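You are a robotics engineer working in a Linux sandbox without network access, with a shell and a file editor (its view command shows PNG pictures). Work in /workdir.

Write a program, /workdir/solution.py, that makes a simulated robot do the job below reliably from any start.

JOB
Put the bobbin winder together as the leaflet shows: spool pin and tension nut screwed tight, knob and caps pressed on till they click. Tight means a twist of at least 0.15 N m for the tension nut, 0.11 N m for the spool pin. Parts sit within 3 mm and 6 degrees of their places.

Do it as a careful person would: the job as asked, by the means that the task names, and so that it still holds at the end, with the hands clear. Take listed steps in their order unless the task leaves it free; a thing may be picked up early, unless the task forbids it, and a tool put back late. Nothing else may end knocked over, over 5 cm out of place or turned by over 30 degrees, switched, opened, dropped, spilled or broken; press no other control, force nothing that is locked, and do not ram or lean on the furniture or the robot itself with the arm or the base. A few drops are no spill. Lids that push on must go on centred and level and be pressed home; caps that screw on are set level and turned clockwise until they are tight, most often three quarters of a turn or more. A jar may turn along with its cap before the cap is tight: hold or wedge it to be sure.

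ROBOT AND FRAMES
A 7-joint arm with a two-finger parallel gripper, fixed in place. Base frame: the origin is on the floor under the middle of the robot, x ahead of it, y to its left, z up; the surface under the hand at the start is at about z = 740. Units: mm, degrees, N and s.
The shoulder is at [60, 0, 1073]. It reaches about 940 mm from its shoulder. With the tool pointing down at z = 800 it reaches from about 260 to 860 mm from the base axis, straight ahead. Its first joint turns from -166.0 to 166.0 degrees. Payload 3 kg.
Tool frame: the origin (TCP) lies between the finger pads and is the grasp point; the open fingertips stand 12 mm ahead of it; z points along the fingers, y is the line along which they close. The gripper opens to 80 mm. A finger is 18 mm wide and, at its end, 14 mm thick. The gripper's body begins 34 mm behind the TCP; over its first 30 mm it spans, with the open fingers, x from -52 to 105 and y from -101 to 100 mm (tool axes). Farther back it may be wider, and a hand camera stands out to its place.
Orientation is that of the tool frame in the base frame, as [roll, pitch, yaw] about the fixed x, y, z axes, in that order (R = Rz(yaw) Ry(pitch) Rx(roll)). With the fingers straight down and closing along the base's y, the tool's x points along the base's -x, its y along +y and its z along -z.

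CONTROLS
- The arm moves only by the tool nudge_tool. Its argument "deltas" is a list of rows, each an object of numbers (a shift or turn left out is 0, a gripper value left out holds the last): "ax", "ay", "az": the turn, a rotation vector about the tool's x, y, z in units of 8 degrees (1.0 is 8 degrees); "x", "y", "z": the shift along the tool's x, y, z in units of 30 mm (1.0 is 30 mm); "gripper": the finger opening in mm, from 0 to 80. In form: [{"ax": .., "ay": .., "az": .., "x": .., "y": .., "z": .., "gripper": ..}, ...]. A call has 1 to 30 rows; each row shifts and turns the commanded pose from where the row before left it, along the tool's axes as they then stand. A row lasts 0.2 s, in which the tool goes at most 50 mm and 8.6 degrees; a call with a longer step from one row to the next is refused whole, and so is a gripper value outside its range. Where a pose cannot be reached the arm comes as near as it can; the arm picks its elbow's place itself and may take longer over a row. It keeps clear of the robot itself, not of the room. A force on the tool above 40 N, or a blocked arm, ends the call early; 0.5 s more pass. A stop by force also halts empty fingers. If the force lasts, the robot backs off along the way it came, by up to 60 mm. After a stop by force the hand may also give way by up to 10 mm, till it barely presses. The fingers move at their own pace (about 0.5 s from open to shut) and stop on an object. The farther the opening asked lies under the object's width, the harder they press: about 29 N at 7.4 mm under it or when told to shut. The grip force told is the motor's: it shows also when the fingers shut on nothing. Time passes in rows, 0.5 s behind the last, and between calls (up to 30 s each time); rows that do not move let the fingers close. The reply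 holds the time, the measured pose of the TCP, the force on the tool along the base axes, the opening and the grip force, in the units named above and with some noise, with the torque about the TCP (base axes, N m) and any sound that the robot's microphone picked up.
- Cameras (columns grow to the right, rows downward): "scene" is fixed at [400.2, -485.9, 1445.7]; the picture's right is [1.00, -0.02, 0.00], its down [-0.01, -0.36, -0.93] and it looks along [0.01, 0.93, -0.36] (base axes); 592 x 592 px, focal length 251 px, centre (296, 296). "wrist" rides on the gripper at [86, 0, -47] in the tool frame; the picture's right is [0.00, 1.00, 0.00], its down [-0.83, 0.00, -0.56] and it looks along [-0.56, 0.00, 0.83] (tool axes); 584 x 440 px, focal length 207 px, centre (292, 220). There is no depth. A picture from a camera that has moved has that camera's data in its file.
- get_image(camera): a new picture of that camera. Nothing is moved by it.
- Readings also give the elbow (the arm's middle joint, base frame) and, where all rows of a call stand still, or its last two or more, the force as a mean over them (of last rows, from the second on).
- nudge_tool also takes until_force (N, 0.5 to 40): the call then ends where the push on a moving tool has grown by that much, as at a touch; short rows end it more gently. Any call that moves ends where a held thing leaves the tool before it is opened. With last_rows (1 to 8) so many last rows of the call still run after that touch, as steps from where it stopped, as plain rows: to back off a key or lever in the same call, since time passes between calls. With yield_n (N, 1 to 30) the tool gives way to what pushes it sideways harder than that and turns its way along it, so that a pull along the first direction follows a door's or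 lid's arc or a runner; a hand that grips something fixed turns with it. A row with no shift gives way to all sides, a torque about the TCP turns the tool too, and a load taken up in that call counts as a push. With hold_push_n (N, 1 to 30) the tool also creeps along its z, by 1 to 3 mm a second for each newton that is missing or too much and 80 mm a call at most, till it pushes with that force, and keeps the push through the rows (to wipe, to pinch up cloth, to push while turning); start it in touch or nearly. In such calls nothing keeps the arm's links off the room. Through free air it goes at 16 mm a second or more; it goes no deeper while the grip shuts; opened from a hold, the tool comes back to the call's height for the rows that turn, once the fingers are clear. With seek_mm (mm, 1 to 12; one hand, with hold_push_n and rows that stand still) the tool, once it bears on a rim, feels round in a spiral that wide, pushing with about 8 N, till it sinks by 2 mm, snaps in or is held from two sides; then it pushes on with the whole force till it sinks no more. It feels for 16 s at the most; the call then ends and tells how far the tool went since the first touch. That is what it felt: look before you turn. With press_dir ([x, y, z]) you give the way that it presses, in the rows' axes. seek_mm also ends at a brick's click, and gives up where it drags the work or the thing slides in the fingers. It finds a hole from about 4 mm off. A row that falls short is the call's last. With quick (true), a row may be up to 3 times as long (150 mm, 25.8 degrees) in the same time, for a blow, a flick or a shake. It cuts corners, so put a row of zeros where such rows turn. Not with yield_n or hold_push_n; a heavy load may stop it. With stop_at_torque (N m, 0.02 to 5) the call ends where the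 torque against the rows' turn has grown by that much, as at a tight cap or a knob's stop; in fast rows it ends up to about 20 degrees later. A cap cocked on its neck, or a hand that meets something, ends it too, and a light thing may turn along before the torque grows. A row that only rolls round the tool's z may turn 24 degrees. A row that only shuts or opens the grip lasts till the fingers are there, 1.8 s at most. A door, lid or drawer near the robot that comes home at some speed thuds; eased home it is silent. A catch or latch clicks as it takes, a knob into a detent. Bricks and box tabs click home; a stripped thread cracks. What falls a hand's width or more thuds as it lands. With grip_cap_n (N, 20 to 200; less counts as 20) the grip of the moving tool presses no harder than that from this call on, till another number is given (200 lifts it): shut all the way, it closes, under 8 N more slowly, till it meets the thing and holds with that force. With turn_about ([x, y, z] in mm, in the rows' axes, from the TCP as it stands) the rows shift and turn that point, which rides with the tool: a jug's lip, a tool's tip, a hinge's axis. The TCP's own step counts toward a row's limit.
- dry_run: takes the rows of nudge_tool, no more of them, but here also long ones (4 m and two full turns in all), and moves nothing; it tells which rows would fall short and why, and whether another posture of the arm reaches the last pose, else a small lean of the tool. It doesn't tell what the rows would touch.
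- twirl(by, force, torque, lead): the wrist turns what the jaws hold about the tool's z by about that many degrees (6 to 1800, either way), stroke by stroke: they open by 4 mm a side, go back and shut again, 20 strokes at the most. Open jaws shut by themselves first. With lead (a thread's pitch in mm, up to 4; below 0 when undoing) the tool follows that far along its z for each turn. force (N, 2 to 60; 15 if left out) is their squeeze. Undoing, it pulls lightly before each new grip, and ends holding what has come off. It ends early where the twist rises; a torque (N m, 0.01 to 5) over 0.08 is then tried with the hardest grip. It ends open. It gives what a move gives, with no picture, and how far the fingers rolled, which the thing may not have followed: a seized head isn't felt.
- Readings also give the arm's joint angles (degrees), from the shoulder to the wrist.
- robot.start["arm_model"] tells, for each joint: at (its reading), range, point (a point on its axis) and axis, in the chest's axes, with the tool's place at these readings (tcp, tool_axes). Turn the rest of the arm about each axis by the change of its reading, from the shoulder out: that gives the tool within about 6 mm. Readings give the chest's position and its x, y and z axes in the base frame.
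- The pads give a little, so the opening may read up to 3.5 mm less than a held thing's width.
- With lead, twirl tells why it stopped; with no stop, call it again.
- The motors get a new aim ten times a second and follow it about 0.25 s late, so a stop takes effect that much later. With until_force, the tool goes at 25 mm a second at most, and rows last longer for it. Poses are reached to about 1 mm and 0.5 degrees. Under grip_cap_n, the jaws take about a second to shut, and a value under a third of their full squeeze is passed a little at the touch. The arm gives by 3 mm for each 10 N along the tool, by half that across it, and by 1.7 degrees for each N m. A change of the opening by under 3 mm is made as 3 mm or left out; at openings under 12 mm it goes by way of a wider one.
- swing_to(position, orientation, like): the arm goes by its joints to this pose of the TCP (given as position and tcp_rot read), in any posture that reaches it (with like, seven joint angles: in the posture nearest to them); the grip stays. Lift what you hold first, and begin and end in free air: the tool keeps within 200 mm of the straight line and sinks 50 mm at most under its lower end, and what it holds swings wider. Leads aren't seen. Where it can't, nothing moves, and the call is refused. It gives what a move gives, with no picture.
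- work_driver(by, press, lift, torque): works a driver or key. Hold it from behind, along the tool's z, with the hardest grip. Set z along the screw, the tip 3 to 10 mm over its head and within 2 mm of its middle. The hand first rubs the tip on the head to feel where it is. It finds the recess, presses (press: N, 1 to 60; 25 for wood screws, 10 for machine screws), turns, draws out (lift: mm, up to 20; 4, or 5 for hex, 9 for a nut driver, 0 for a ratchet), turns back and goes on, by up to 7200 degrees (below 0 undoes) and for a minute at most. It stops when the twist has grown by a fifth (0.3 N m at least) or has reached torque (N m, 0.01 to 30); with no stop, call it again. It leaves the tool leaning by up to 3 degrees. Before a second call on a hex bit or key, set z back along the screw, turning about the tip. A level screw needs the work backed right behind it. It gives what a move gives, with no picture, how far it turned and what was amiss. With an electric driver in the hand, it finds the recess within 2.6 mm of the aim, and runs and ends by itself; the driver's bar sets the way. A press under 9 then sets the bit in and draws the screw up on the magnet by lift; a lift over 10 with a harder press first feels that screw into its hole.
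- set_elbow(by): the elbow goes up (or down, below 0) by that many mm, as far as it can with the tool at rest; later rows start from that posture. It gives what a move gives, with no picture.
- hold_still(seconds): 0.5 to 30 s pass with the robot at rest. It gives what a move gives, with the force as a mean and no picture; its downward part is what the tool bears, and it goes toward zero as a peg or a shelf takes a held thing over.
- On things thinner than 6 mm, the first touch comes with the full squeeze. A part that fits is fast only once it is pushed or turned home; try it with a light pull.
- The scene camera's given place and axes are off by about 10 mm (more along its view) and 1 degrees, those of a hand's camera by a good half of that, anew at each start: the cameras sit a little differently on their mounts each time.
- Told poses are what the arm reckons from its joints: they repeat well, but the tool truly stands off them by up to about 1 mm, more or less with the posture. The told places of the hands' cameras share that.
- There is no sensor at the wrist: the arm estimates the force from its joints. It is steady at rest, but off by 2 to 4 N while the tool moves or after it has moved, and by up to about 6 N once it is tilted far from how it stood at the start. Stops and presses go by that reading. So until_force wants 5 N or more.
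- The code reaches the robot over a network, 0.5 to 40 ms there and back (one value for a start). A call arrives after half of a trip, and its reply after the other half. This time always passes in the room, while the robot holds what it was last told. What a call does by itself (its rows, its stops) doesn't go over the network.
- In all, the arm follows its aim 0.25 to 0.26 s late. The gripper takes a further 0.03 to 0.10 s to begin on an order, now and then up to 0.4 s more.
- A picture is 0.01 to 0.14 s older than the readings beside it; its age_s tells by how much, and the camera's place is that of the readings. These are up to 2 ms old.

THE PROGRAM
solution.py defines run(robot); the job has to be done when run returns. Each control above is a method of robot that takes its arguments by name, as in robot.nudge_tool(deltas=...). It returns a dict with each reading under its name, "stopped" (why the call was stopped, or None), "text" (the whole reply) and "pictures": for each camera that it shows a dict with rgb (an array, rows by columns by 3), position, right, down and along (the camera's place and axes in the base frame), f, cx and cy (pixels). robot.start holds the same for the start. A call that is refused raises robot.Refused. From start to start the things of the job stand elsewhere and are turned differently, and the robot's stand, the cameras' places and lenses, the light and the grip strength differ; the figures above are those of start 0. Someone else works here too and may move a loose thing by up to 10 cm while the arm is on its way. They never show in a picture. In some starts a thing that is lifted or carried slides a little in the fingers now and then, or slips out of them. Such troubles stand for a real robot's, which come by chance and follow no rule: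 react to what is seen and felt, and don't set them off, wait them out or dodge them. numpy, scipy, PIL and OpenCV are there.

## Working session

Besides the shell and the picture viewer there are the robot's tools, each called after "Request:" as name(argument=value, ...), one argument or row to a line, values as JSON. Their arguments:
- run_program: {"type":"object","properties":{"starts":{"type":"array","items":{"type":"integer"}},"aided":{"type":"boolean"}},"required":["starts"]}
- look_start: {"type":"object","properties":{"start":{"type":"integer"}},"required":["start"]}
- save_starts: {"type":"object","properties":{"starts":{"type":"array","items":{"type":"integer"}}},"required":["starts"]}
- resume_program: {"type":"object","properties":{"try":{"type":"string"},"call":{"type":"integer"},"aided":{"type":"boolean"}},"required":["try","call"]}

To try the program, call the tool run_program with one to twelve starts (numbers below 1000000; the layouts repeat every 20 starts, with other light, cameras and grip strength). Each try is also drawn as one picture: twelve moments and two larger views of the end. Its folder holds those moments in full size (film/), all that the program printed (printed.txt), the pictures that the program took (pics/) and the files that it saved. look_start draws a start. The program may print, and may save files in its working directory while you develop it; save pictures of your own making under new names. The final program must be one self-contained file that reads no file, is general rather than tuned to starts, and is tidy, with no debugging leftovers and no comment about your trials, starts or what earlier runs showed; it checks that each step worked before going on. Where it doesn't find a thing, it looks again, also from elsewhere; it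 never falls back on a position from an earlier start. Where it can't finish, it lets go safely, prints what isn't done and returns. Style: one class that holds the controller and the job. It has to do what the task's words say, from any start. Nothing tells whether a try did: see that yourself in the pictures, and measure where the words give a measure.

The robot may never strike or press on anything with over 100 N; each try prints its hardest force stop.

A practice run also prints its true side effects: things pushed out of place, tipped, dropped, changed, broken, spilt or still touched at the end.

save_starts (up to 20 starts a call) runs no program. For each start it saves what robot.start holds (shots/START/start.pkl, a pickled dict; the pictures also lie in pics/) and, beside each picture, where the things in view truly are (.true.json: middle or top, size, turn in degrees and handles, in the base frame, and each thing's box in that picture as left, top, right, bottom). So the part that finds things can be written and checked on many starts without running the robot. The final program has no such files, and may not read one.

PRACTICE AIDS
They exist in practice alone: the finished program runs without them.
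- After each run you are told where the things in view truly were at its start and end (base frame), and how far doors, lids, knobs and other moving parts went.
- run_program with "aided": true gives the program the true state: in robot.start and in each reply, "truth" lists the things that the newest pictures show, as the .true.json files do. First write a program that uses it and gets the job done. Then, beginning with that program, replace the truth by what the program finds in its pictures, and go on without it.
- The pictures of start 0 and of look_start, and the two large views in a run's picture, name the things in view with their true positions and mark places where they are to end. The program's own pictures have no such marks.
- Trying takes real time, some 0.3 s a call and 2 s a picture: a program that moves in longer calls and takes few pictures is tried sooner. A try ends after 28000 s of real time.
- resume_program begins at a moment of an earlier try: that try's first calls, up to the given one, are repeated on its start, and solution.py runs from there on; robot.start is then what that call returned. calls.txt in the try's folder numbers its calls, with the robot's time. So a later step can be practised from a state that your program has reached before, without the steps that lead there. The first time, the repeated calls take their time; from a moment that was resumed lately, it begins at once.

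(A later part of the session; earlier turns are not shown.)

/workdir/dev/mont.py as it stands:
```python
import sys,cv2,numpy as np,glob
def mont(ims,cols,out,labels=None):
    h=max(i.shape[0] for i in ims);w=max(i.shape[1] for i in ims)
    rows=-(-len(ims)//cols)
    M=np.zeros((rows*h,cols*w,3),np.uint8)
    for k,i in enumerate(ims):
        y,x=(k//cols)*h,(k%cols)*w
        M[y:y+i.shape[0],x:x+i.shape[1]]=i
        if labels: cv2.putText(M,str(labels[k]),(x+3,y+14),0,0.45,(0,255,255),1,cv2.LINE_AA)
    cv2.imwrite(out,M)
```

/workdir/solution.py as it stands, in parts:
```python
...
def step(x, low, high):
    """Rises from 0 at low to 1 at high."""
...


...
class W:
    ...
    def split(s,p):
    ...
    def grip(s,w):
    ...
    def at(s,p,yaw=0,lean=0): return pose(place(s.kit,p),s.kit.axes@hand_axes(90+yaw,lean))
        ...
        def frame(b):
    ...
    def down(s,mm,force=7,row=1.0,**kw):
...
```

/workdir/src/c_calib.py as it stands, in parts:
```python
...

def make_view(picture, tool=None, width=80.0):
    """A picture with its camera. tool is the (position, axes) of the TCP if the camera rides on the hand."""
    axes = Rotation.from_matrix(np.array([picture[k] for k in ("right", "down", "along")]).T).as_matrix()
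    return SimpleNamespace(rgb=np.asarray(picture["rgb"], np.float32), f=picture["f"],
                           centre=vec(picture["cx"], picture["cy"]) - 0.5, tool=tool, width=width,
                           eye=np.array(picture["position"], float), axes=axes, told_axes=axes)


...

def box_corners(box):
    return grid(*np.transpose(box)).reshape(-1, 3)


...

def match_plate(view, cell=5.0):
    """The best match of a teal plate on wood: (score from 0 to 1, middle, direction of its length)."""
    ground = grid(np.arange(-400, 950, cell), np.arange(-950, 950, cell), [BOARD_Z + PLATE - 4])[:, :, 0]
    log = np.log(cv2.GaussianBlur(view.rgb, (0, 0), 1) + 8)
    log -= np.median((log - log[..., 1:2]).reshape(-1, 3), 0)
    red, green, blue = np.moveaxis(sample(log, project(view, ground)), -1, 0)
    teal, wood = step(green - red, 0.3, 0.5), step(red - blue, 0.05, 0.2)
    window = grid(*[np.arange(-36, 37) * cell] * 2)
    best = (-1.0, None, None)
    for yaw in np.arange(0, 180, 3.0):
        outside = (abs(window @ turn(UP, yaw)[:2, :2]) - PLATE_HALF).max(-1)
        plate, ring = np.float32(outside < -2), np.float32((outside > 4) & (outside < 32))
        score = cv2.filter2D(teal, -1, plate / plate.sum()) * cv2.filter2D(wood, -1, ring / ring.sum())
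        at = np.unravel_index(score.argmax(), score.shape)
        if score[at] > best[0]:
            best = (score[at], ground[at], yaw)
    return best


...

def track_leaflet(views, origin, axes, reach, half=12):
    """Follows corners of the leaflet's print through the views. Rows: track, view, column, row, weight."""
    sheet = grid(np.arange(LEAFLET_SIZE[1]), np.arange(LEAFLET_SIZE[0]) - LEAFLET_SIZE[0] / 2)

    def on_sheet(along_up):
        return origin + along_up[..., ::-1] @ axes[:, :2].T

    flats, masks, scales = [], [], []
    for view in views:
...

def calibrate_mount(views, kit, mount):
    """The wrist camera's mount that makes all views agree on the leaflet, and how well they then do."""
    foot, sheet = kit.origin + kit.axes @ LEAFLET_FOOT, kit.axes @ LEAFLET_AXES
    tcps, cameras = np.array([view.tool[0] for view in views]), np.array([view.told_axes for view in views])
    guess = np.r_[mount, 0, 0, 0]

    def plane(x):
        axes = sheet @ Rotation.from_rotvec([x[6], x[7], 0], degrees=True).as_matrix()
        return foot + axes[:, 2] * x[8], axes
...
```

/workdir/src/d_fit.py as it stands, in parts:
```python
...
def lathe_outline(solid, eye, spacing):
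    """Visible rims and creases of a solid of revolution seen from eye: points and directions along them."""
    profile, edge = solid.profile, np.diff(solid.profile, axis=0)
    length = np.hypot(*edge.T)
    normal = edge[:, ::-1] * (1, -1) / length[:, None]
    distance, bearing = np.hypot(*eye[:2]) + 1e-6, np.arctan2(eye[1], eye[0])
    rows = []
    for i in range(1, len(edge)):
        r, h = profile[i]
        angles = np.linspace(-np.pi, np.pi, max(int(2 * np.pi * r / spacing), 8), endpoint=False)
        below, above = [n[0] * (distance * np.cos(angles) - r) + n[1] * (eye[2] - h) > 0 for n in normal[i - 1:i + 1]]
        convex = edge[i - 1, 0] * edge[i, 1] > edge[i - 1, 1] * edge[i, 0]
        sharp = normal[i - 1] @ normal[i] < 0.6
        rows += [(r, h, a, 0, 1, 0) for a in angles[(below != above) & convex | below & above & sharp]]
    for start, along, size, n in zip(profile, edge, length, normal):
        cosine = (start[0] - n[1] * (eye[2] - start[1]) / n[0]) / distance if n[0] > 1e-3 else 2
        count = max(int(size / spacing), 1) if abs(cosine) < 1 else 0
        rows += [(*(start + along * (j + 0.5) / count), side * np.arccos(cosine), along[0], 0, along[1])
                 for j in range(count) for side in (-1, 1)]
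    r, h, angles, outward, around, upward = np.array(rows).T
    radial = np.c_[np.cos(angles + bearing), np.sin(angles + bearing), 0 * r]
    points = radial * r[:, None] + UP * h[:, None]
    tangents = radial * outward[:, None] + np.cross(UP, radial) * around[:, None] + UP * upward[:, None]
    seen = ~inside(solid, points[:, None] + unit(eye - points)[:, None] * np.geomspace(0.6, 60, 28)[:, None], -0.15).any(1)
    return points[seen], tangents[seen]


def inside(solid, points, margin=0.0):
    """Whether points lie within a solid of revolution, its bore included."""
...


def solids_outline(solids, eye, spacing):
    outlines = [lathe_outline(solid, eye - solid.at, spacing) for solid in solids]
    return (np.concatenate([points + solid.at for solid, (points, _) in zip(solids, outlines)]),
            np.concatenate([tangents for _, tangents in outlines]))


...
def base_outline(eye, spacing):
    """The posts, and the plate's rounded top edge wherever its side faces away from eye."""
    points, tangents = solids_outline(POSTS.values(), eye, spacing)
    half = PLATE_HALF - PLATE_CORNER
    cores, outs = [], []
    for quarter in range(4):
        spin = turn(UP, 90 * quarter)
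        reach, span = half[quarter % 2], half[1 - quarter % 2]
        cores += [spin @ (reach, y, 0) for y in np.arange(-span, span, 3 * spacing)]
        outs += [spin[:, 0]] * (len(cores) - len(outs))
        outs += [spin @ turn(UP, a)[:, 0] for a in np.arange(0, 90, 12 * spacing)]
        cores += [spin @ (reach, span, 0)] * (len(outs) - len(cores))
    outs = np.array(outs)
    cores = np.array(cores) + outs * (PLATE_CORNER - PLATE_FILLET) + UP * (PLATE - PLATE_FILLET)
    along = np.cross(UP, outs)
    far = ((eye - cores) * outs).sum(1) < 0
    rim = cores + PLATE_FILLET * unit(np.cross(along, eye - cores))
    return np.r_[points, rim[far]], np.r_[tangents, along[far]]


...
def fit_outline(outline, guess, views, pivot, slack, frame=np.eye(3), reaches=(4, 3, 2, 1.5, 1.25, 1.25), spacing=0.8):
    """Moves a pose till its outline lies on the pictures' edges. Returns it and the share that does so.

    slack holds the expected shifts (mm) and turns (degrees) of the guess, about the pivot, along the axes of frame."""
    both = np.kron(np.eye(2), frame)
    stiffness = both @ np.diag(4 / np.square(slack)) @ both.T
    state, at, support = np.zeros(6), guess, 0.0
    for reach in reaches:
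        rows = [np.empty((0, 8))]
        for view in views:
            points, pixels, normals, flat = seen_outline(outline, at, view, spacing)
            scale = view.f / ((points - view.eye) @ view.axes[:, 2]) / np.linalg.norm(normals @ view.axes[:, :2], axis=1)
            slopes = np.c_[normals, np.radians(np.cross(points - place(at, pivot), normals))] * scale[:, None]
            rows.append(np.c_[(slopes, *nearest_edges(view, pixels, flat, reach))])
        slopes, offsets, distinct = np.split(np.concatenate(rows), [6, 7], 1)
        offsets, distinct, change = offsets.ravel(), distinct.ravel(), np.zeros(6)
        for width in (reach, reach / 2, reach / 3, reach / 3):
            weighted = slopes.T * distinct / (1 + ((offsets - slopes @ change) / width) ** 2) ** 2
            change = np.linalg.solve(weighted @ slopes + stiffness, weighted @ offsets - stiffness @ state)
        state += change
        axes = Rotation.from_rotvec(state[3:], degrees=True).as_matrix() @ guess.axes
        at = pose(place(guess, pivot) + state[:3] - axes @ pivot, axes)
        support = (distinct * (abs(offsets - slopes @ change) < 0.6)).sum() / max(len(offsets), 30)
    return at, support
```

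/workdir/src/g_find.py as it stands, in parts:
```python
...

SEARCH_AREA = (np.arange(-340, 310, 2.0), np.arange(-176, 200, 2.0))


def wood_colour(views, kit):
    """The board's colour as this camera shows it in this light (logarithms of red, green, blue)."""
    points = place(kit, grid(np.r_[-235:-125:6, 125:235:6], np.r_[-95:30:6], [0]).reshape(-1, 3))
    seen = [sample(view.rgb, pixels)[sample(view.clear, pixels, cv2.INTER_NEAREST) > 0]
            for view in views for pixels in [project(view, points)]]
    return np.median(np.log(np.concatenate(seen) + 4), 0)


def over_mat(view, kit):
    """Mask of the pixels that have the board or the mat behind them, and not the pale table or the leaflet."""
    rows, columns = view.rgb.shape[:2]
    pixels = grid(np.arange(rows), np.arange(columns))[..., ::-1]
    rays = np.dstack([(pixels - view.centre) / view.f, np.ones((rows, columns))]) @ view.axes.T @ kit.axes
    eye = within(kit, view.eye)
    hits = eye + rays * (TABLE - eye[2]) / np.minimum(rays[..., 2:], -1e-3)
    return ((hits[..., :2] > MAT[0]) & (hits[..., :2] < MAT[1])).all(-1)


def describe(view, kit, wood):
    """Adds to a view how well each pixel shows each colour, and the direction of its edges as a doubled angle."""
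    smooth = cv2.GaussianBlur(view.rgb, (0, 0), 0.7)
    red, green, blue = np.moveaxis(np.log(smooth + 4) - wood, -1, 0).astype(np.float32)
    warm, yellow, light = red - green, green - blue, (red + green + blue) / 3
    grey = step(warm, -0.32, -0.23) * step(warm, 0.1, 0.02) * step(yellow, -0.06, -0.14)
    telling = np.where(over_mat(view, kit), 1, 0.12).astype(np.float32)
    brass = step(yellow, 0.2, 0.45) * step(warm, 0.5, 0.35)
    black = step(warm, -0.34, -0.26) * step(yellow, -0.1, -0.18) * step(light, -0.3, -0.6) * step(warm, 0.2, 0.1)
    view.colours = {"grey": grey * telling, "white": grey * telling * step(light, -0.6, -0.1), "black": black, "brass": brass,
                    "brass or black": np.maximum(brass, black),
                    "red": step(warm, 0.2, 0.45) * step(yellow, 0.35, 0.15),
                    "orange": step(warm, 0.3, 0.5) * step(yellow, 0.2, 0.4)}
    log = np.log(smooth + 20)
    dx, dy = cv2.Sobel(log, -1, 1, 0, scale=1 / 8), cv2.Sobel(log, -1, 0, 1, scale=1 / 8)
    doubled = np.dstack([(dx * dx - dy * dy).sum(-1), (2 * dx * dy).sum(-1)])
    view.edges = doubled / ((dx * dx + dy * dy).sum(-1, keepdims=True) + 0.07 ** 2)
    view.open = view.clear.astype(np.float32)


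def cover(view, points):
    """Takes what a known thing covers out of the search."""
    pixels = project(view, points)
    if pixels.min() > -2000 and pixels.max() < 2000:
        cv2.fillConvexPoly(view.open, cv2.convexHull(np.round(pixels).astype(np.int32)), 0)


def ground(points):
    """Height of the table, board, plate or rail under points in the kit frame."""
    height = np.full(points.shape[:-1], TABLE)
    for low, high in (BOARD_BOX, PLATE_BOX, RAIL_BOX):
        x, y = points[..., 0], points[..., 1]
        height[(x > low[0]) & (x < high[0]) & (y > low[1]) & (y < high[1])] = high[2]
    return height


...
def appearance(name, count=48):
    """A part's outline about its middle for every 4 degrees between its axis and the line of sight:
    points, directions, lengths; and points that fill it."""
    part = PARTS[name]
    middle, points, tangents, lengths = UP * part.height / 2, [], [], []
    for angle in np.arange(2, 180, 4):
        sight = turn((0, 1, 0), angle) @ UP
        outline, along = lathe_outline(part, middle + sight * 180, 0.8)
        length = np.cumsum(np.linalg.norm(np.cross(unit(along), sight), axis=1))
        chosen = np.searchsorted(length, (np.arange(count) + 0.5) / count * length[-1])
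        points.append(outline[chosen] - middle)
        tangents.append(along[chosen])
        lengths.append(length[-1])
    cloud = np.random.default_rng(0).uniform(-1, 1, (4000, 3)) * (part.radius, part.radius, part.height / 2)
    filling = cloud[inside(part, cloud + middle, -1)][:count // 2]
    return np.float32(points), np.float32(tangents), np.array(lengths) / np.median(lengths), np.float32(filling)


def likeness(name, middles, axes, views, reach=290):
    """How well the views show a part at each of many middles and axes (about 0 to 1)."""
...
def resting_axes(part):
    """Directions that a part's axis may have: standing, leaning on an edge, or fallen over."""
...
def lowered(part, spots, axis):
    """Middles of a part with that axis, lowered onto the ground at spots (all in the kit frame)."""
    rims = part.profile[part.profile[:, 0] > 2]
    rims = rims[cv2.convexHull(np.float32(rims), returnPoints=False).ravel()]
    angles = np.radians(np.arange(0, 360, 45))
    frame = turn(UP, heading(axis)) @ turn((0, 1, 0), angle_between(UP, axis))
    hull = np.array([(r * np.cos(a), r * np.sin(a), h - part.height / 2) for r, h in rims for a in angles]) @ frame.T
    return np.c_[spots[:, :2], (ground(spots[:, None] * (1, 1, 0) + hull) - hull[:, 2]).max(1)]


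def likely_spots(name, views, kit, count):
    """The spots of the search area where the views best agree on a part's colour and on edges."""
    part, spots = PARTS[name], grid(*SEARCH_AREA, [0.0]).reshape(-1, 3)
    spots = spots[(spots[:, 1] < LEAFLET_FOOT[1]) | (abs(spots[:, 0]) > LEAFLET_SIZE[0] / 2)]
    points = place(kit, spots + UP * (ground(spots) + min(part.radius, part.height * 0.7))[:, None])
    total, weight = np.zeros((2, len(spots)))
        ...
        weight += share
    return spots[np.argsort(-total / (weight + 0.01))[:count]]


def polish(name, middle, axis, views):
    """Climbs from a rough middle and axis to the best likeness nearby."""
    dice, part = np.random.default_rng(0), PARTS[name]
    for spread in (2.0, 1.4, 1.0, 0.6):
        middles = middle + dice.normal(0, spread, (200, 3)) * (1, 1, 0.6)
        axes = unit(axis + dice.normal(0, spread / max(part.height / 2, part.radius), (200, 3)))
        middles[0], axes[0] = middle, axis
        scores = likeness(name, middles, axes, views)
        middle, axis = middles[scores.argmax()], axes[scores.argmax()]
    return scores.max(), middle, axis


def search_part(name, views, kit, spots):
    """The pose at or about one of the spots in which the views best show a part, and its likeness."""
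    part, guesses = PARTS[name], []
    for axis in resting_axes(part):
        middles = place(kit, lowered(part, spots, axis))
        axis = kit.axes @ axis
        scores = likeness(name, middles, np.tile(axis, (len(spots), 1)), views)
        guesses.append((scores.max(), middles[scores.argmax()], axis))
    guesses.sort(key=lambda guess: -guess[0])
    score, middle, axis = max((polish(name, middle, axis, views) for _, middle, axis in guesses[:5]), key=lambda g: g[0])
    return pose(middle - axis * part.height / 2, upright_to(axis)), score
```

```bash
cd /workdir && cp -r src old/src_v1 && cp dev/lib.py old/lib_v1.py && cat > src/a_geom.py <<'E'
"""Assembles the bobbin winder in the leaflet's order, guided by the wrist camera and by touch."""
from functools import cache
from types import SimpleNamespace

import cv2
import numpy as np
from scipy.optimize import least_squares
from scipy.spatial.transform import Rotation

# ---------------------------------------------------------------------------- geometry

UP = np.array([0.0, 0.0, 1.0])
DOWN = np.diag([-1.0, 1.0, -1.0])


def vec(*values):
    return np.array(values, float)


def unit(v):
    return v / np.maximum(np.linalg.norm(v, axis=-1, keepdims=True), 1e-9)


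def spun(rotation_vector):
    return Rotation.from_rotvec(rotation_vector, degrees=True).as_matrix()


def spin_of(axes):
    return Rotation.from_matrix(axes).as_rotvec(degrees=True)


def turn(axis, degrees):
    return spun(unit(np.asarray(axis, float)) * degrees)


def heading(v):
    return np.degrees(np.arctan2(v[1], v[0]))


def wrap(degrees):
    return (degrees + 180.0) % 360.0 - 180.0


def angle_between(a, b):
    return np.degrees(np.arccos(np.clip(a @ b, -1.0, 1.0)))


def upright_to(axis):
    """The shortest turn that takes the vertical to axis."""
    return turn(np.cross(UP, axis) + (1e-9, 0, 0), angle_between(UP, axis))


def pose(origin, axes=np.eye(3)):
    return SimpleNamespace(origin=np.array(origin, float), axes=axes)


def place(frame, points):
    """Points given in a frame, in the frame's parent."""
    return frame.origin + np.asarray(points) @ frame.axes.T


def within(frame, points):
    """Points given in a frame's parent, in the frame."""
    return (np.asarray(points) - frame.origin) @ frame.axes


def compose(frame, inner):
    """A pose given in a frame, in the frame's parent."""
    return pose(place(frame, inner.origin), frame.axes @ inner.axes)


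def relative(frame, outer):
    """A pose given in a frame's parent, in the frame."""
    return pose(within(frame, outer.origin), frame.axes.T @ outer.axes)


def inverse(frame):
    return relative(frame, pose((0, 0, 0)))


def raised(at, by):
    return pose(at.origin + UP * by, at.axes)


def tilt_of(at):
    return angle_between(UP, at.axes[:, 2])


def grid(*axes):
    return np.stack(np.meshgrid(*axes, indexing="ij"), -1)


def project(view, points):
    """Pixel coordinates of points; what lies behind the camera lands far outside the picture."""
    q = (points - view.eye) @ view.axes
    pixels = view.f * q[..., :2] / np.maximum(q[..., 2:], 1.0) + view.centre
    return np.where(q[..., 2:] > 1.0, pixels, -1e4)


def sample(image, pixels, method=cv2.INTER_LINEAR):
    """Image values at an array of pixel coordinates; zero outside the picture."""
    flat = pixels.reshape(-1, 2).astype(np.float32)
    count = len(flat)
    padded = np.pad(flat, ((0, 1024 - count % 1024), (0, 0))).reshape(-1, 1024, 2)
    values = cv2.remap(image, padded, None, method)
    return values.reshape(-1, *image.shape[2:])[:count].reshape(*pixels.shape[:-1], *image.shape[2:])


def ramp(x, low, high):
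    """Rises from 0 at low to 1 at high."""
    return np.clip((x - low) / (high - low), 0.0, 1.0)
E
cat > src/b_model.py <<'E'


# ---------------------------------------------------------------------------- the kit
# Kit frame: origin on the board under the middle of the winder's base plate,
# x along the plate (to the right when facing the leaflet), y toward the leaflet, z up.

BOARD_Z = 748.0
TABLE = -8.0
PLATE = 20.0
PLATE_HALF = vec(110, 55)
PLATE_CORNER = 16.5
PLATE_FILLET = 4.0
MAT = ((-277, -161), (277, 168))
TABLE_BOX = ((-2000, -2000, -500), (2000, 2000, TABLE))
BOARD_BOX = ((-245, -105, -50), (245, 355, 0))
PLATE_BOX = ((-110, -55, -50), (110, 55, PLATE))
RAIL_BOX = ((-63, 101, -50), (102, 109, 10))
NEIGHBOUR_BOXES = (((-900, -140, -50), (-362, 400, 45)), ((325, -100, -50), (900, 400, 40)))
FLAT_THINGS = np.array([TABLE_BOX, BOARD_BOX, PLATE_BOX, RAIL_BOX, *NEIGHBOUR_BOXES], float)
LEAFLET = pose((0, 152.5, 4), turn((1, 0, 0), 60))
LEAFLET_SIZE = vec(420, 302)
SLOPING_THINGS = np.array([((-212, -3, -150), (212, 305, 0)), ((-900, 0, -200), (-370, 330, -40))], float)


def shape(*profile, **traits):
    """A solid of revolution. Its profile runs from bottom to top as (radius, height) pairs."""
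    profile = np.array(profile, float)
    traits = dict(at=vec(0, 0, 0), extras=(), reversible=False) | traits
    return SimpleNamespace(profile=profile, radius=profile[:, 0].max(), height=profile[:, 1].max(), **traits)


AXLE = shape((0, 0), (10.9, 0), (10.9, 3.8), (5, 3.8), (5, 37), (4, 38), (0, 38), at=vec(60, 0, PLATE))
SPINDLE_POST = shape((0, 0), (6.5, 0), (6.5, 3.8), (3, 3.8), (3, 21), (2, 22), (0, 22), at=vec(2.8, 0, PLATE))
TENSION_POST = shape((0, 0), (8, 0), (8, 23.7), (3, 23.7), (3, 61), (2, 62), (0, 62), at=vec(-40, -25, PLATE))
STUD = shape((0, 0), (3, 0), (3, 9.8), (2.2, 10.5), (0, 10.5), at=vec(-80, 20, PLATE))
POSTS = (AXLE, SPINDLE_POST, TENSION_POST, STUD)
CRANK_PIN = shape((0, 0), (3, 0), (3, 13), (2, 14), (0, 14), at=vec(35, 0, 12))
PEGS = [shape((0, 0), (3, 0), (3, 7), (0, 7), at=vec(x, y, 0))
        for x, y in ((-105, 105), (-165, 80), (160, 0), (160, -65))]

# The parts, the most distinctive first. rests: the tilts at which one lies still on a flat top. The pads take it
# between the heights of band, where it is girth wide; from above, with the TCP at the height grip.
PARTS = {
    "drive wheel": shape(
        (0, 12), (5.2, 12), (5.2, 0), (45, 0), (45, 12), (13, 12), (13, 25), (5.2, 25), (5.2, 13), (0, 13),
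        extras=(CRANK_PIN,), colour="white", rests=(0,), band=(13, 25), girth=26, grip=25.5),
    "spool felt": shape(
        (0, 2), (3.3, 2), (3.3, 0), (20, 0), (20, 5), (3.3, 5), (3.3, 2.5), (0, 2.5),
        reversible=True, colour="red", rests=(0,), band=(0, 5), girth=40, grip=12.5),
    "spool": shape(
        (0, 20), (4.4, 20), (4.4, 0), (16, 0), (16, 3), (15.5, 3), (15.5, 42), (16, 42), (16, 45), (4.4, 45),
        (4.4, 25), (0, 25),
        reversible=True, colour="orange", rests=(0, 90), band=(12, 45), girth=32, grip=36),
    "crank knob": shape(
        (0, 14), (3.2, 14), (3.2, 0), (6.8, 0), (6.8, 15.4), (9.3, 19.7), (9.3, 30.2), (8.5, 32.2), (6.5, 33), (0, 33),
        colour="red", rests=(0, 83), band=(20, 31), girth=18.6, grip=28),
    "winder spindle": shape(
        (0, 18), (3.3, 18), (3.3, 0), (12, 0), (12, 12), (7.9, 12), (7.9, 25.6), (3, 25.6), (3, 39), (2, 40), (0, 40),
        colour="brass or black", rests=(0, 90, 107), band=(13, 25.6), girth=16, grip=25.5),
    "tension nut": shape(
        (0, 7), (3.2, 7), (3.2, 0), (8, 0), (8, 4), (12.6, 4), (12.6, 14), (3.2, 14), (3.2, 8), (0, 8),
        colour="brass", rests=(0, 90), band=(4, 14), girth=25, grip=14),
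    "hub cap": shape(
        (0, 10), (5.2, 10), (5.2, 0), (10.9, 0), (10.9, 12), (10.3, 13.4), (8.9, 14), (0, 14),
        colour="black", rests=(0, 90), band=(0, 13), girth=22, grip=14),
    "spool cap": shape(
        (0, 10), (3.2, 10), (3.2, 0), (12, 0), (12, 12.3), (11.5, 13.5), (10.3, 14), (0, 14),
        colour="white", rests=(0, 90), band=(0, 13), girth=24, grip=14),
    "spool pin": shape(
        (0, 10), (3.2, 10), (3.2, 0), (9.8, 0), (10.9, 1.1), (10.9, 15.3), (9.8, 16.4), (3, 16.4), (3, 75), (2, 76),
        (0, 76),
        colour="grey", rests=(0, 98), band=(24, 66), girth=6, grip=50),
    "bobbin": shape(
        (0, 5), (3.3, 5), (3.3, 0), (12.6, 0), (12.6, 0.8), (4.4, 0.8), (4.4, 10.2), (12.6, 10.2), (12.6, 11),
        (3.3, 11), (3.3, 6), (0, 6),
        reversible=True, colour="grey", rests=(0, 90), band=(0, 11), girth=25, grip=13.5),
    "tension disc": shape(
        (0, 0), (13, 0), (13, 1.5), (7, 3.5), (3.3, 3.5), (3.3, 0.5), (0, 0.5),
        reversible=True, colour="grey", rests=(0,), band=(0, 2), girth=26, grip=12),
    "tension spring": shape(
        (0, 7), (5, 7), (5, 0), (6.4, 0), (6.4, 14.5), (5, 14.5), (5, 8), (0, 8),
        reversible=True, colour="grey", rests=(0, 90), band=(0, 14.5), girth=12.6, grip=14),
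}


def leaflet_step(name, post, entry, seat, rest=None, finish=None):
    """Heights over the plate of a part's bottom: where it meets its post, where it ends, where it is let go."""
    return SimpleNamespace(name=name, part=PARTS[name], post=post, entry=entry, seat=seat, rest=rest or seat,
                           finish=finish)


STEPS = (
    leaflet_step("drive wheel", AXLE, 38, 3.8),
    leaflet_step("hub cap", AXLE, 38, 28.8, 30.8, "press"),
    leaflet_step("winder spindle", SPINDLE_POST, 22, 3.8),
    leaflet_step("bobbin", SPINDLE_POST, 43.8, 29.4),
    leaflet_step("crank knob", CRANK_PIN, 29.8, 15.8, 17.8, "press"),
    leaflet_step("tension disc", TENSION_POST, 62, 23.7),
    leaflet_step("tension disc", TENSION_POST, 62, 27.2),
    leaflet_step("tension spring", TENSION_POST, 62, 30.7),
    leaflet_step("tension nut", TENSION_POST, 62, 45.7, 50.9, "screw by the rim"),
    leaflet_step("spool pin", STUD, 10.5, 0, 6, "screw by the shaft"),
    leaflet_step("spool felt", STUD, 76, 16.4, 34),
    leaflet_step("spool", STUD, 76, 21.4),
    leaflet_step("spool cap", STUD, 76, 66.4, 68.4, "press"),
)

# ---------------------------------------------------------------------------- the hand

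CAMERA = vec(86, 0, -47)
FINGERTIP = 12.0
FINGER_BOXES = 6
CORNERS = grid(*[[0, 1]] * 3).reshape(8, 3)


def hand_axes(yaw, lean=0.0):
    """Tool axes with the camera facing along yaw; a positive lean swings the fingertips that way."""
    return turn(UP, yaw) @ turn((0, -1, 0), lean) @ DOWN


def yaw_of(tool):
    """The way that the camera would face if the hand swung back to straight down."""
    return heading(-upright_to(-tool.axes[:, 2]).T @ tool.axes[:, 0])


def hand_boxes(width):
    """The hand as boxes in the tool frame: rows of lowest and highest corners, the fingers first."""
    w = width / 2
    finger = [((-9, w, -6), (9, w + 14.5, FINGERTIP)),
              ((-10, w + 7, -15), (10, w + 21, -6)),
              ((-10.5, w + 11, -34), (10.5, w + 27, -15))]
    other = [((a[0], -b[1], a[2]), (b[0], -a[1], b[2])) for a, b in finger]
    body = [((-19, -101, -45), (19, 101, -34)),
            ((-35, -104, -128), (35, 104, -45)),
            ((-52, -17, -80), (-28, 17, -44)),
            ((70, -18, -82), (105, 18, -45)),
            ((30, -27, -100), (80, 27, -50)),
            ((-55, -55, -290), (55, 55, -128))]
    return np.array(finger + other + body, float)
E
python3 - <<'E'
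import re
s=open('/workdir/src/c_calib.py').read()
old=s[s.index('def make_view'):s.index('def box_corners')]
new='''def make_view(picture, frame, tool=None, width=80.0):
    """A picture with its camera's place in a frame. tool is the TCP's pose if the camera rides on the hand."""
    axes = frame.axes.T @ spun(spin_of(np.array([picture[k] for k in ("right", "down", "along")]).T))
    return SimpleNamespace(rgb=np.asarray(picture["rgb"], np.float32), f=picture["f"],
                           centre=vec(picture["cx"], picture["cy"]) - 0.5, tool=tool, width=width,
                           eye=within(frame, picture["position"]), axes=axes, told_axes=axes)


def apply_mount(view, mount):
    """Places a wrist camera by its mount: its offset from the TCP and its turn, both in its told axes."""
    view.eye = view.tool.origin + view.told_axes @ mount[:3]
    view.axes = view.told_axes @ spun(mount[3:])


'''
s=s.replace(old,new)
old=s[s.index('def box_corners'):s.index('def match_plate')]
new='''def blot(mask, view, points):
    """Clears a mask where a view shows the hull of the points."""
    pixels = project(view, points)
    if abs(pixels).max() < 5000:
        cv2.fillConvexPoly(mask, cv2.convexHull(np.round(pixels).astype(np.int32)), 0)


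def clear_of_hand(view, margin):
    """Mask of the pixels that the hand does not cover."""
    mask = np.ones(view.rgb.shape[:2], np.uint8)
    for box in hand_boxes(view.width)[:FINGER_BOXES + 1]:
        blot(mask, view, place(view.tool, box[CORNERS, range(3)]))
    return cv2.erode(mask, np.ones((2 * margin + 1,) * 2), borderValue=0)


'''
s=s.replace(old,new)
s=s.replace('''    """The best match of a teal plate on wood: (score from 0 to 1, middle, direction of its length)."""
    ground = grid(np.arange(-400, 950, cell), np.arange(-950, 950, cell), [BOARD_Z + PLATE - 4])[:, :, 0]''','''    """The best match of a teal plate on wood in a view in the robot's frame: a score (0 to 1) and the kit frame."""
    spots = grid(np.arange(-400, 950, cell), np.arange(-950, 950, cell), [BOARD_Z + PLATE - 4])[:, :, 0]''')
s=s.replace('project(view, ground))','project(view, spots))').replace('best = (-1.0, None, None)','best = (-1.0, None)')
s=s.replace('''            best = (score[at], ground[at], yaw)
''','''            away = 0 if turn(UP, yaw)[:, 1] @ spots[at] > 0 else 180
            best = (score[at], pose((*spots[at][:2], BOARD_Z), turn(UP, yaw + away)))
''')
s=s.replace('step(','ramp(')
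s=s.replace('def track_leaflet(views, origin, axes, reach, half=12):','def track_leaflet(views, leaflet, reach, half=12):')
s=s.replace('return origin + along_up[..., ::-1] @ axes[:, :2].T','return leaflet.origin + along_up[..., ::-1] @ leaflet.axes[:, :2].T')
old=s[s.index('def calibrate_mount'):]
new='''def calibrate_mount(views, mount):
    """The wrist camera's mount that makes all views agree on the leaflet, and how well they then do."""
    tcps, cameras = np.array([view.tool.origin for view in views]), np.array([view.told_axes for view in views])
    guess = np.r_[mount, 0, 0, 0]

    def plane(x):
        return compose(LEAFLET, pose(UP * x[8], spun((x[6], x[7], 0))))

    def disagreement(x, rows):
        (track, i), weight, leaflet = rows[:, :2].T.astype(int), rows[:, 4], plane(x)
        eyes = within(leaflet, tcps + cameras @ x[:3])[i]
        rays = np.c_[(rows[:, 2:4] - views[0].centre) / views[0].f, np.ones(len(rows))]
        rays = np.einsum("nij,nj->ni", cameras[i], rays @ spun(x[3:6]).T) @ leaflet.axes
        hits = eyes[:, :2] - rays[:, :2] * eyes[:, 2:] / rays[:, 2:]
        means = np.transpose([np.bincount(track, h * weight ** 2) for h in hits.T])[track]
        errors = (hits - means / np.bincount(track, weight ** 2)[track, None]) * weight[:, None]
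        return np.r_[errors.ravel(), (x - guess) * 0.02]

    x = guess
    for reach, scale in ((16, 1.0), (5, 0.4), (3, 0.3)):
        rows = track_leaflet(views, plane(x), reach)
        if len(rows) < 100:
            return mount, np.inf
        fit = least_squares(disagreement, x, loss="cauchy", f_scale=scale, args=(rows,))
        x = fit.x
        for view in views:
            apply_mount(view, x[:6])
    return x[:6], np.median(abs(fit.fun))
'''
s=s.replace(old,new)
open('/workdir/src/c_calib.py','w').write(s)

s=open('/workdir/src/d_fit.py').read()
s=s.replace('step(','ramp(')
s=s.replace('''    seen = ~inside(solid, points[:, None] + unit(eye - points)[:, None] * np.geomspace(0.6, 60, 28)[:, None], -0.15).any(1)
    return points[seen], tangents[seen]
''','''    return points, tangents
''')
s=s.replace('"""Visible rims and creases of a solid of revolution seen from eye: points and directions along them."""','"""Rims, creases and flanks of a solid of revolution seen from eye: points and directions along them."""')
old=s[s.index('def solids_outline'):s.index('    half = PLATE_HALF')]
new='''def unhidden(points, tangents, eye, solids):
    """The points of an outline that none of the solids hides from eye."""
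    sights = points[:, None] + unit(eye - points)[:, None] * np.geomspace(0.6, 90, 32)[:, None]
    seen = ~np.any([inside(solid, sights - solid.at, -0.15).any(1) for solid in solids], 0)
    return points[seen], tangents[seen]


def outline_of(solids, hiding=(), plate=False):
    """A function that gives what is seen of upright solids, and of the plate if asked, from behind the hiding ones."""
    def outline(eye, spacing):
        pieces = [plate_outline(eye, spacing)] if plate else []
        for solid in solids:
            points, tangents = lathe_outline(solid, eye - solid.at, spacing)
            pieces.append((points + solid.at, tangents))
        return unhidden(*map(np.concatenate, zip(*pieces)), eye, (*solids, *hiding))
    return outline


def plate_outline(eye, spacing):
    """The plate's rounded top edge wherever its side faces away from eye."""
'''
s=s.replace(old,new)
s=s.replace('return np.r_[points, rim[far]], np.r_[tangents, along[far]]','return rim[far], along[far]')
s=s.replace('Rotation.from_rotvec(state[3:], degrees=True).as_matrix()','spun(state[3:])')
open('/workdir/src/d_fit.py','w').write(s)

s=open('/workdir/src/g_find.py').read()
s=s.replace('step(','ramp(')
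s=s.replace('def wood_colour(views, kit):','def wood_colour(views):').replace('points = place(kit, grid(np.r_[-235:-125:6, 125:235:6], np.r_[-95:30:6], [0]).reshape(-1, 3))','points = grid(np.r_[-235:-125:6, 125:235:6], np.r_[-95:30:6], [0]).reshape(-1, 3)')
s=s.replace('def over_mat(view, kit):','def over_mat(view):').replace(''' @ view.axes.T @ kit.axes
    eye = within(kit, view.eye)
    hits = eye + rays * (TABLE - eye[2])''',''' @ view.axes.T
    hits = view.eye + rays * (TABLE - view.eye[2])''')
s=s.replace('def describe(view, kit, wood):','def describe(view, wood):').replace('over_mat(view, kit)','over_mat(view)')
old=s[s.index('def cover'):s.index('def ground')]
s=s.replace(old,'')
s=s.replace('lathe_outline(part, middle + sight * 180, 0.8)','outline_of([part])(middle + sight * 180, 0.8)')
s=s.replace('def likely_spots(name, views, kit, count):','def likely_spots(name, views):').replace('LEAFLET_FOOT[1]','LEAFLET.origin[1]')
s=s.replace('points = place(kit, spots + UP * (ground(spots) + min(part.radius, part.height * 0.7))[:, None])','points = spots + UP * (ground(spots) + min(part.radius, part.height * 0.7))[:, None]')
s=s.replace('[:count]]\n\n\ndef polish','[:1500 if part.colour in ("grey", "white") else 500]]\n\n\ndef polish')
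s=s.replace('def search_part(name, views, kit, spots):','def search_part(name, views, spots):').replace('''        middles = place(kit, lowered(part, spots, axis))
        axis = kit.axes @ axis
''','''        middles = lowered(part, spots, axis)
''')
s=s.replace(' (all in the kit frame)','').replace(' under points in the kit frame',' under points')
open('/workdir/src/g_find.py','w').write(s)
E
cat > src/f_room.py <<'E'


# ---------------------------------------------------------------------------- room for the hand

ROOM_ENOUGH = 25.0


def box_gaps(points, boxes):
    """How far each point (columns) lies outside each box (rows), along the axis where that is most."""
    low, high, points = boxes[:, 0, :, None], boxes[:, 1, :, None], np.ascontiguousarray(points.T)
    return np.maximum(low - points, points - high).max(1)


def box_edges(box, spacing):
    lines = [np.linspace(low, high, int((high - low) / spacing) + 2) for low, high in np.transpose(box)]
    edges = [grid(*[line if k == along else line[[0, -1]] for k, line in enumerate(lines)]) for along in range(3)]
    return np.concatenate([edge.reshape(-1, 3) for edge in edges])


def skin(solid, spacing=3.0):
    """Points over the surface of a solid of revolution and what is fixed to it."""
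    rings = np.concatenate([np.linspace(a, b, int(np.linalg.norm(b - a) / (2 * spacing)) + 1, endpoint=False)
                            for a, b in zip(solid.profile, solid.profile[1:])])
    points = [(r * np.cos(a), r * np.sin(a), h) for r, h in rings
              for a in np.linspace(0, 2 * np.pi, int(2 * np.pi * r / spacing) + 1, endpoint=False)]
    return np.concatenate([points + solid.at] + [skin(extra, spacing) for extra in solid.extras])


SKINS = {name: skin(part) for name, part in PARTS.items()}
POST_SKINS = np.concatenate([skin(post) for post in POSTS])
FIXED_EDGES = np.concatenate([box_edges(box, 4) for box in (BOARD_BOX, PLATE_BOX, RAIL_BOX, *NEIGHBOUR_BOXES)]
                             + [place(LEAFLET, box_edges(box, 8)) for box in SLOPING_THINGS]
                             + [skin(peg) for peg in PEGS])
FIXED_EDGES = FIXED_EDGES[((FIXED_EDGES > (-520, -240, -1)) & (FIXED_EDGES < (520, 360, 400))).all(1)]


def hand_room(tool, boxes, things):
    """Free room (mm) at a tool pose: of the fingers from what is fixed, of the fingers from the points
    of things, and of the other boxes from both."""
    corners = place(tool, boxes[:, CORNERS, range(3)].reshape(-1, 3))
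    fixed = np.minimum(box_gaps(corners, FLAT_THINGS).min(0), box_gaps(within(LEAFLET, corners), SLOPING_THINGS).min(0))
    bounds = np.array([[boxes[:, 0].min(0), boxes[:, 1].max(0)]])
    rooms = []
    for points in (FIXED_EDGES, things):
        points = within(tool, points)
        rooms.append(box_gaps(points[box_gaps(points, bounds)[0] < ROOM_ENOUGH], boxes).min(1, initial=ROOM_ENOUGH))
    fixed, loose = np.minimum(fixed.reshape(-1, 8).min(1), rooms[0]), rooms[1]
    return vec(fixed[:FINGER_BOXES].min(), loose[:FINGER_BOXES].min(), np.minimum(fixed, loose)[FINGER_BOXES:].min())
E
cat > dev/lib.py <<'E'
import glob,pickle,time,sys,os,json
for f in sorted(glob.glob('/workdir/src/*.py')): exec(open(f).read())
from mont import mont
np.set_printoptions(precision=2,suppress=True,linewidth=200)
def files(): return sorted(glob.glob('/workdir/runs/00[678]*/survey.pkl'),key=lambda f:int(f.split('start')[1].split('/')[0])%20)
def lay(f): return int(f.split('start')[1].split('/')[0])
def load(f):
    d=pickle.load(open(f,'rb')); k=pickle.load(open(f[:-4]+'_kit.pkl','rb')); m=np.load(f[:-4]+'_mount.npy'); V=[]
    for v in d['views']:
        w=make_view(v['pic'],k,relative(k,pose(v['pos'],v['axes'])),v['width']); w.tag=v['tag']; apply_mount(w,m); w.clear=clear_of_hand(w,3); V.append(w)
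    return d,V,k
def tele(v,t,half,n=300):
    z=unit(t-v.eye); x=unit(np.cross(z,UP)+1e-6); y=np.cross(z,x); d=np.linalg.norm(t-v.eye)
    g=(np.arange(n)-(n-1)/2)*2*half/n
    im=sample(v.rgb,project(v,t+g[None,:,None]*x+g[:,None,None]*y),cv2.INTER_CUBIC).clip(0,255).astype(np.uint8)[...,::-1].copy()
    def pr(Q):
        q=(Q-v.eye)@np.array([x,y,z]).T
        return q[...,:2]/q[...,2:]*d*n/2/half+(n-1)/2
    return im,pr
def overlay(v,outline,at,t,half,n=300,sp=None):
    im,pr=tele(v,t,half,n)
    for p in pr(place(at,outline(within(at,v.eye),sp or half/14)[0])):
        if abs(p).max()<2000: cv2.circle(im,(int(p[0]*16),int(p[1]*16)),9,(0,255,0),-1,cv2.LINE_AA,4)
    return im
def truths(d):
    T={}
    for v in d['views']:
        for t in v['truth'] or []: T[(t['name'],tuple(np.round(np.array(t['centre'])/12)) if t['name']=='tension disc' else 0)]=t
    return list(T.values())
E
cat > dev/det.py <<'E'
from lib import *
TN={'spool':'orange spool','bobbin':'steel bobbin'}
def detect(V):
    wood=wood_colour(V)
    for v in V:
        describe(v,wood)
        for p in POSTS: blot(v.open,v,skin(p))
    out=[]
    for n in list(PARTS):
      for rep in range(2 if n=='tension disc' else 1):
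        t=time.time()
        p,s=search_part(n,V,likely_spots(n,V))
        for v in V: blot(v.open,v,place(p,SKINS[n]))
        out.append((n,p,s,time.time()-t))
    return out
if __name__=='__main__':
  F=files(); F=[f for f in F if lay(f)%20 in map(int,sys.argv[1:])] or F
  for f in F:
    d,V,k=load(f); V=[v for v in V if v.tag=='survey']; T=truths(d); s=''; t0=time.time()
    R=detect(V); pickle.dump(R,open(f[:-4]+'_det.pkl','wb'))
    for n,p,sc,dt in R:
        c=place(k,place(p,(0,0,PARTS[n].height/2))); t=min([t for t in T if t['name']==TN.get(n,n)],key=lambda t:np.linalg.norm(t['centre']-c))
        e=np.linalg.norm(t['centre']-c); tl=angle_between(UP,p.axes[:,2])
        s+=' %.2f'%sc+(' [%s E%.0f t%.0f/%d]'%(n,e,tl,t['tilt']) if e>3 or abs(tl-t['tilt'])>12 else '')
    print(lay(f),s,'%.0fs'%(time.time()-t0),flush=True)
E
(python3 dev/det.py 0 1 2 3 4 5 6 7 8 9 > /tmp/a.txt 2>&1 &  python3 dev/det.py 10 11 12 13 14 15 16 17 18 19 > /tmp/b.txt 2>&1; wait); cat /tmp/a.txt /tmp/b.txt; grep -n "dry_run" -r runs/*/solution.py | head -5 | cut -c1-300
```

```text
20  0.75 [drive wheel E3 t1/0] 0.73 0.42 0.66 0.60 0.67 0.45 0.83 0.52 0.55 0.52 0.54 0.48 19s
60  0.77 0.73 0.50 0.68 0.63 0.65 0.51 0.82 0.57 0.53 0.57 0.58 0.45 17s
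41  0.77 0.70 0.53 0.67 0.63 0.59 0.54 0.81 0.44 0.64 0.57 0.54 0.40 17s
22  0.75 0.67 0.49 0.62 0.54 0.61 0.75 0.71 0.51 0.58 0.51 0.52 0.40 19s
43  0.76 0.72 0.37 0.65 0.60 0.59 0.52 0.77 0.48 0.68 0.58 0.55 0.44 16s
44  0.76 0.70 0.33 0.66 0.62 0.65 0.79 0.70 0.44 0.57 [bobbin E2 t14/0] 0.59 0.58 0.36 [tension spring E3 t99/0] 14s
45  0.75 0.70 0.43 0.64 0.54 0.65 0.64 0.63 0.39 0.57 0.54 0.53 0.35 14s
46  0.74 0.69 0.47 0.69 0.57 0.59 0.73 0.67 0.57 0.69 0.56 0.56 0.34 13s
47  0.75 0.71 0.37 0.72 0.62 0.61 0.67 0.79 0.44 0.69 0.60 0.56 0.40 15s
48  0.77 0.69 0.51 0.68 0.59 0.63 0.74 0.80 0.42 0.55 0.59 0.58 0.40 15s
49  0.76 0.70 0.45 0.71 0.60 0.62 0.70 0.77 0.51 0.63 0.56 0.54 0.49 15s
50  0.75 0.67 0.37 0.61 0.58 0.61 0.45 [hub cap E1 t13/0] 0.76 0.55 0.71 0.54 0.54 0.32 20s
51  0.76 0.70 0.49 [spool E3 t4/0] 0.65 0.60 0.61 0.59 [hub cap E1 t15/0] 0.72 0.51 0.60 0.59 0.55 0.35 16s
52  0.74 0.70 0.34 0.65 0.56 0.64 0.47 0.65 0.45 0.52 [bobbin E3 t15/0] 0.54 0.53 0.46 18s
53  0.74 0.67 0.39 [spool E3 t2/0] 0.70 0.57 0.63 0.53 0.70 0.44 0.68 0.53 0.50 0.34 16s
54  0.75 0.68 0.43 0.62 0.58 0.62 0.51 0.71 0.51 0.69 0.52 0.50 0.34 16s
55  0.77 0.71 0.43 0.67 0.63 0.61 0.55 0.76 0.42 0.68 0.59 0.59 0.30 14s
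56  0.76 0.69 0.48 0.67 0.59 0.66 0.57 0.78 0.51 0.58 0.59 0.57 0.35 13s
57  0.76 0.71 0.37 0.65 0.63 0.63 0.59 0.67 0.46 0.68 0.62 0.60 0.37 13s
58  0.79 0.72 0.50 0.70 0.66 0.68 0.46 0.78 0.44 0.71 0.59 0.57 0.43 15s
39  0.76 0.69 0.35 0.61 0.56 0.60 [tension nut E2 t14/0] 0.70 0.67 0.43 [spool pin E406 t41/98] 0.27 [bobbin E430 t9/0] 0.54 0.52 0.33 [tension spring E3 t20/0] 13s
runs/005_start16/solution.py:62:    print(robot.dry_run(deltas=[dict(x=-20.0)]))
runs/005_start16/solution.py:63:    print(robot.dry_run(deltas=[dict(az=-20.0)]))
runs/005_start16/solution.py:64:    print(robot.dry_run(deltas=[dict(az=3.0),dict(ay=3.0)]))
```

```bash
cd /workdir && python3 - <<'E'
s=open('src/g_find.py').read()
old=s[s.index('def polish'):]
new='''def polish(name, middle, axis, views):
    """Climbs from a rough middle and axis to the best likeness nearby; returns the part as it is then seen."""
    dice, part = np.random.default_rng(0), PARTS[name]
    for spread in (2.0, 1.4, 1.0, 0.6):
        middles = middle + dice.normal(0, spread, (200, 3)) * (1, 1, 0.6)
        axes = unit(axis + dice.normal(0, spread / max(part.height / 2, part.radius), (200, 3)))
        middles[0], axes[0] = middle, axis
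        scores = likeness(name, middles, axes, views)
        middle, axis = middles[scores.argmax()], axes[scores.argmax()]
    return thing(name, pose(middle - axis * part.height / 2, upright_to(axis)), scores.max())


def search_part(name, views, spots, count=1):
    """The count best sightings of a part at or about the spots, each in another place."""
    part, sightings = PARTS[name], []
    axes = resting_axes(part)
    middles = np.array([lowered(part, spots, axis) for axis in axes])
    scores = np.array([likeness(name, row, np.tile(axis, (len(spots), 1)), views) for row, axis in zip(middles, axes)])
    for _ in range(count):
        near = np.linalg.norm(spots - spots[scores.max(0).argmax()], axis=1) < max(part.radius + 4, part.height / 2)
        guesses = [(middles[i, (scores[i] * near).argmax()], axes[i]) for i in np.argsort(-(scores * near).max(1))[:5]]
        sightings.append(max((polish(name, *guess, views) for guess in guesses), key=lambda seen: seen.score))
        scores[:, near] = 0
    return sightings


def clash(a, b):
    """Whether two sightings take up the same space."""
    return any(inside(PARTS[one.name], within(one.at, points_of(other)), 1.0).mean() > 0.1
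               for one, other in ((a, b), (b, a)))


def find_parts(names, views):
    """Those of the named parts that the views show. The pale ones look alike and are told apart together."""
    options = {}
    for name in [name for name in PARTS if name in names]:
        pale = PARTS[name].colour in ("grey", "white") and not PARTS[name].extras
        sightings = search_part(name, views, likely_spots(name, views, 1500 if pale else 500), 6 if pale else 1)
        options[name] = [seen for seen in sightings if seen.score > LEAST_LIKENESS] + [None]
        for seen, view in product([] if pale else options[name][:-1], views):
            blot(view.open, view, points_of(seen))
    choices = [list(filter(None, choice)) for choice in product(*[options[name] for name in names])
               if sum(seen is None for seen in choice) <= 3]
    choices.sort(key=lambda choice: -sum(seen.score - LEAST_LIKENESS for seen in choice))
    return next((choice for choice in choices if not any(clash(*pair) for pair in combinations(choice, 2))), [])
'''
s=s.replace(old,new)
open('src/g_find.py','w').write(s)
E
echo
```

```text
(no output)
```

```bash
cd /workdir && python3 - <<'E'
s=open('src/g_find.py').read()
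old=s[s.index('def find_parts'):]
new='''def find_parts(names, views):
    """Those of the named parts that the views show. Small pale ones look alike, so each is sought in several
    places, and the best set of sightings that do not clash is taken."""
    choices = [[]]
    for name, part in [(name, part) for name, part in PARTS.items() if name in names]:
        pale = part.colour in ("grey", "white") and part.radius < 20
        sightings = search_part(name, views, likely_spots(name, views, 1500 if pale else 500), 6 if pale else 1)
        for _ in range(names.count(name)):
            choices += [choice + [seen] for choice in choices for seen in sightings
                        if not any(clash(seen, other) for other in choice)]
            choices = sorted(choices, key=lambda choice: sum(LEAST_LIKENESS - seen.score for seen in choice))[:20]
        if not pale and sightings[0].score > LEAST_LIKENESS:
            for view in views:
                blot(view.open, view, points_of(sightings[0]))
    return choices[0]
'''
s=s.replace(old,new)
s=s.replace('def likely_spots(name, views):','def likely_spots(name, views, count):').replace('[:1500 if part.colour in ("grey", "white") else 500]]','[:count]]')
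s=s.replace('''np.arange(-176, 200, 2.0))
''','''np.arange(-176, 200, 2.0))
LEAST_LIKENESS = 0.2


def thing(name, at, score=1.0):
    """A part in a certain pose, and how well the pictures show it there."""
    return SimpleNamespace(name=name, at=at, score=score)


def points_of(seen):
    return place(seen.at, SKINS[seen.name])


def middle_of(seen):
    return place(seen.at, UP * PARTS[seen.name].height / 2)
''')
open('src/g_find.py','w').write(s)
E
cat > dev/det.py <<'E'
from lib import *
TN={'spool':'orange spool','bobbin':'steel bobbin'}
def detect(V):
    wood=wood_colour(V)
    for v in V:
        describe(v,wood)
        for p in POSTS: blot(v.open,v,skin(p))
    return find_parts([s.name for s in STEPS],V)
if __name__=='__main__':
  F=files(); F=[f for f in F if lay(f)%20 in map(int,sys.argv[1:])] or F
  for f in F:
    d,V,k=load(f); V=[v for v in V if v.tag=='survey']; T=truths(d); s=''; t0=time.time()
    R=detect(V); pickle.dump(R,open(f[:-4]+'_det.pkl','wb'))
    for r in R:
        n=r.name; c=place(k,middle_of(r)); t=min([t for t in T if t['name']==TN.get(n,n)],key=lambda t:np.linalg.norm(t['centre']-c))
        e=np.linalg.norm(t['centre']-c); tl=tilt_of(r.at)
        s+=(' [%s %.2f E%.0f t%.0f/%d]'%(n,r.score,e,tl,t['tilt']) if e>4 or abs(tl-t['tilt'])>16 else '')
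    print(lay(f),len(R),'min %.2f'%min(r.score for r in R),s,'%.0fs'%(time.time()-t0),flush=True)
E
(python3 dev/det.py 0 1 2 3 4 5 6 7 8 9 > /tmp/a.txt 2>&1 &  python3 dev/det.py 10 11 12 13 14 15 16 17 18 19 > /tmp/b.txt 2>&1; wait); cat /tmp/a.txt /tmp/b.txt; grep -i "reach\|short" runs/005_start16/printed.txt | cut -c1-900 | head -4
```

```text
20 13 min 0.42  21s
60 13 min 0.45  21s
41 13 min 0.40  16s
22 13 min 0.40  20s
43 13 min 0.37  20s
44 12 min 0.33  15s
45 13 min 0.33  20s
46 13 min 0.34  20s
47 13 min 0.37  16s
48 13 min 0.40  20s
49 13 min 0.45  19s
50 13 min 0.32  21s
51 13 min 0.35  16s
52 13 min 0.34  16s
53 13 min 0.34  19s
54 13 min 0.34  20s
55 13 min 0.30  21s
56 13 min 0.35  16s
57 13 min 0.37  17s
58 13 min 0.43  15s
39 13 min 0.33  [tension spring 0.33 E3 t20/0] 19s
{'stopped': None, 'text': 'would fall short: row 1 (row 1: the arm is stretched; short by 225.0 mm and 0.0 degrees; no clear posture reaches the last pose from here)', 'would fall short': 'row 1 (row 1: the arm is stretched; short by 225.0 mm and 0.0 degrees; no clear posture reaches the last pose from here)', 'pictures': {}}
{'stopped': None, 'text': 'every row is in reach', 'every row is in reach': '', 'pictures': {}}
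{'stopped': None, 'text': 'every row is in reach', 'every row is in reach': '', 'pictures': {}}
```

```bash
cd /workdir && cat > dev/t6.py <<'E'
from lib import *
f=[f for f in files() if lay(f)==44][0]
d,V,k=load(f); V=[v for v in V if v.tag=='survey']; R=pickle.load(open(f[:-4]+'_det.pkl','rb'))
for r in R: print(r.name,middle_of(r),round(r.score,2),round(tilt_of(r.at)))
for t in truths(d):
    if 'spring' in t['name'] or 'pin' in t['name']: print(t['name'],within(k,t['centre']),t['tilt'])
wood=wood_colour(V)
for v in V:
    describe(v,wood)
    for p in POSTS: blot(v.open,v,skin(p))
    for r in R[:7]: blot(v.open,v,points_of(r))
for r in search_part('tension spring',V,likely_spots('tension spring',V,1500),8): print(middle_of(r),round(r.score,2),round(tilt_of(r.at)))
c=vec(-115,115,7)
vs=sorted(V,key=lambda v:np.linalg.norm(v.eye-c))[:4]
mont([tele(v,c,70,400)[0] for v in vs],4,'v/a.png')
E
python3 dev/t6.py
```

```text
drive wheel [190.2   85.99  11.19] 0.76 1
spool felt [ 75.65 104.67  11.72] 0.7 3
spool [-260.33 -123.46   12.62] 0.33 2
crank knob [160.12   0.1   16.09] 0.66 0
winder spindle [160.2  -64.91  19.46] 0.63 1
tension nut [-166.01   22.86    7.1 ] 0.65 3
hub cap [ 66.54 -92.95   6.45] 0.79 1
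spool cap [  5.78 -94.41   7.82] 0.7 3
spool pin [-156.96  112.7     9.38] 0.44 101
bobbin [ 236.34 -102.56    6.11] 0.57 14
tension disc [-40.24 104.42  12.97] 0.59 3
tension disc [ 14.96 105.07  12.81] 0.58 1
winder spindle [160.44 -65.11  20.13] 0
tension spring [-102.99  126.7     7.22] 0
spool pin [-157.41  113.16    8.29] 98
[  9.72 -95.48   6.32] 0.35 94
[ 235.08 -110.41    8.87] 0.36 87
[230.88 -99.82   5.67] 0.3 90
[ 241.84 -105.95    4.98] 0.32 106
[-173.98  140.12    7.47] 0.31 37
[-43.34  99.41  17.91] 0.31 69
[ 15.6  111.6    9.62] 0.31 45
[-103.09  128.9     4.7 ] 0.36 99
```

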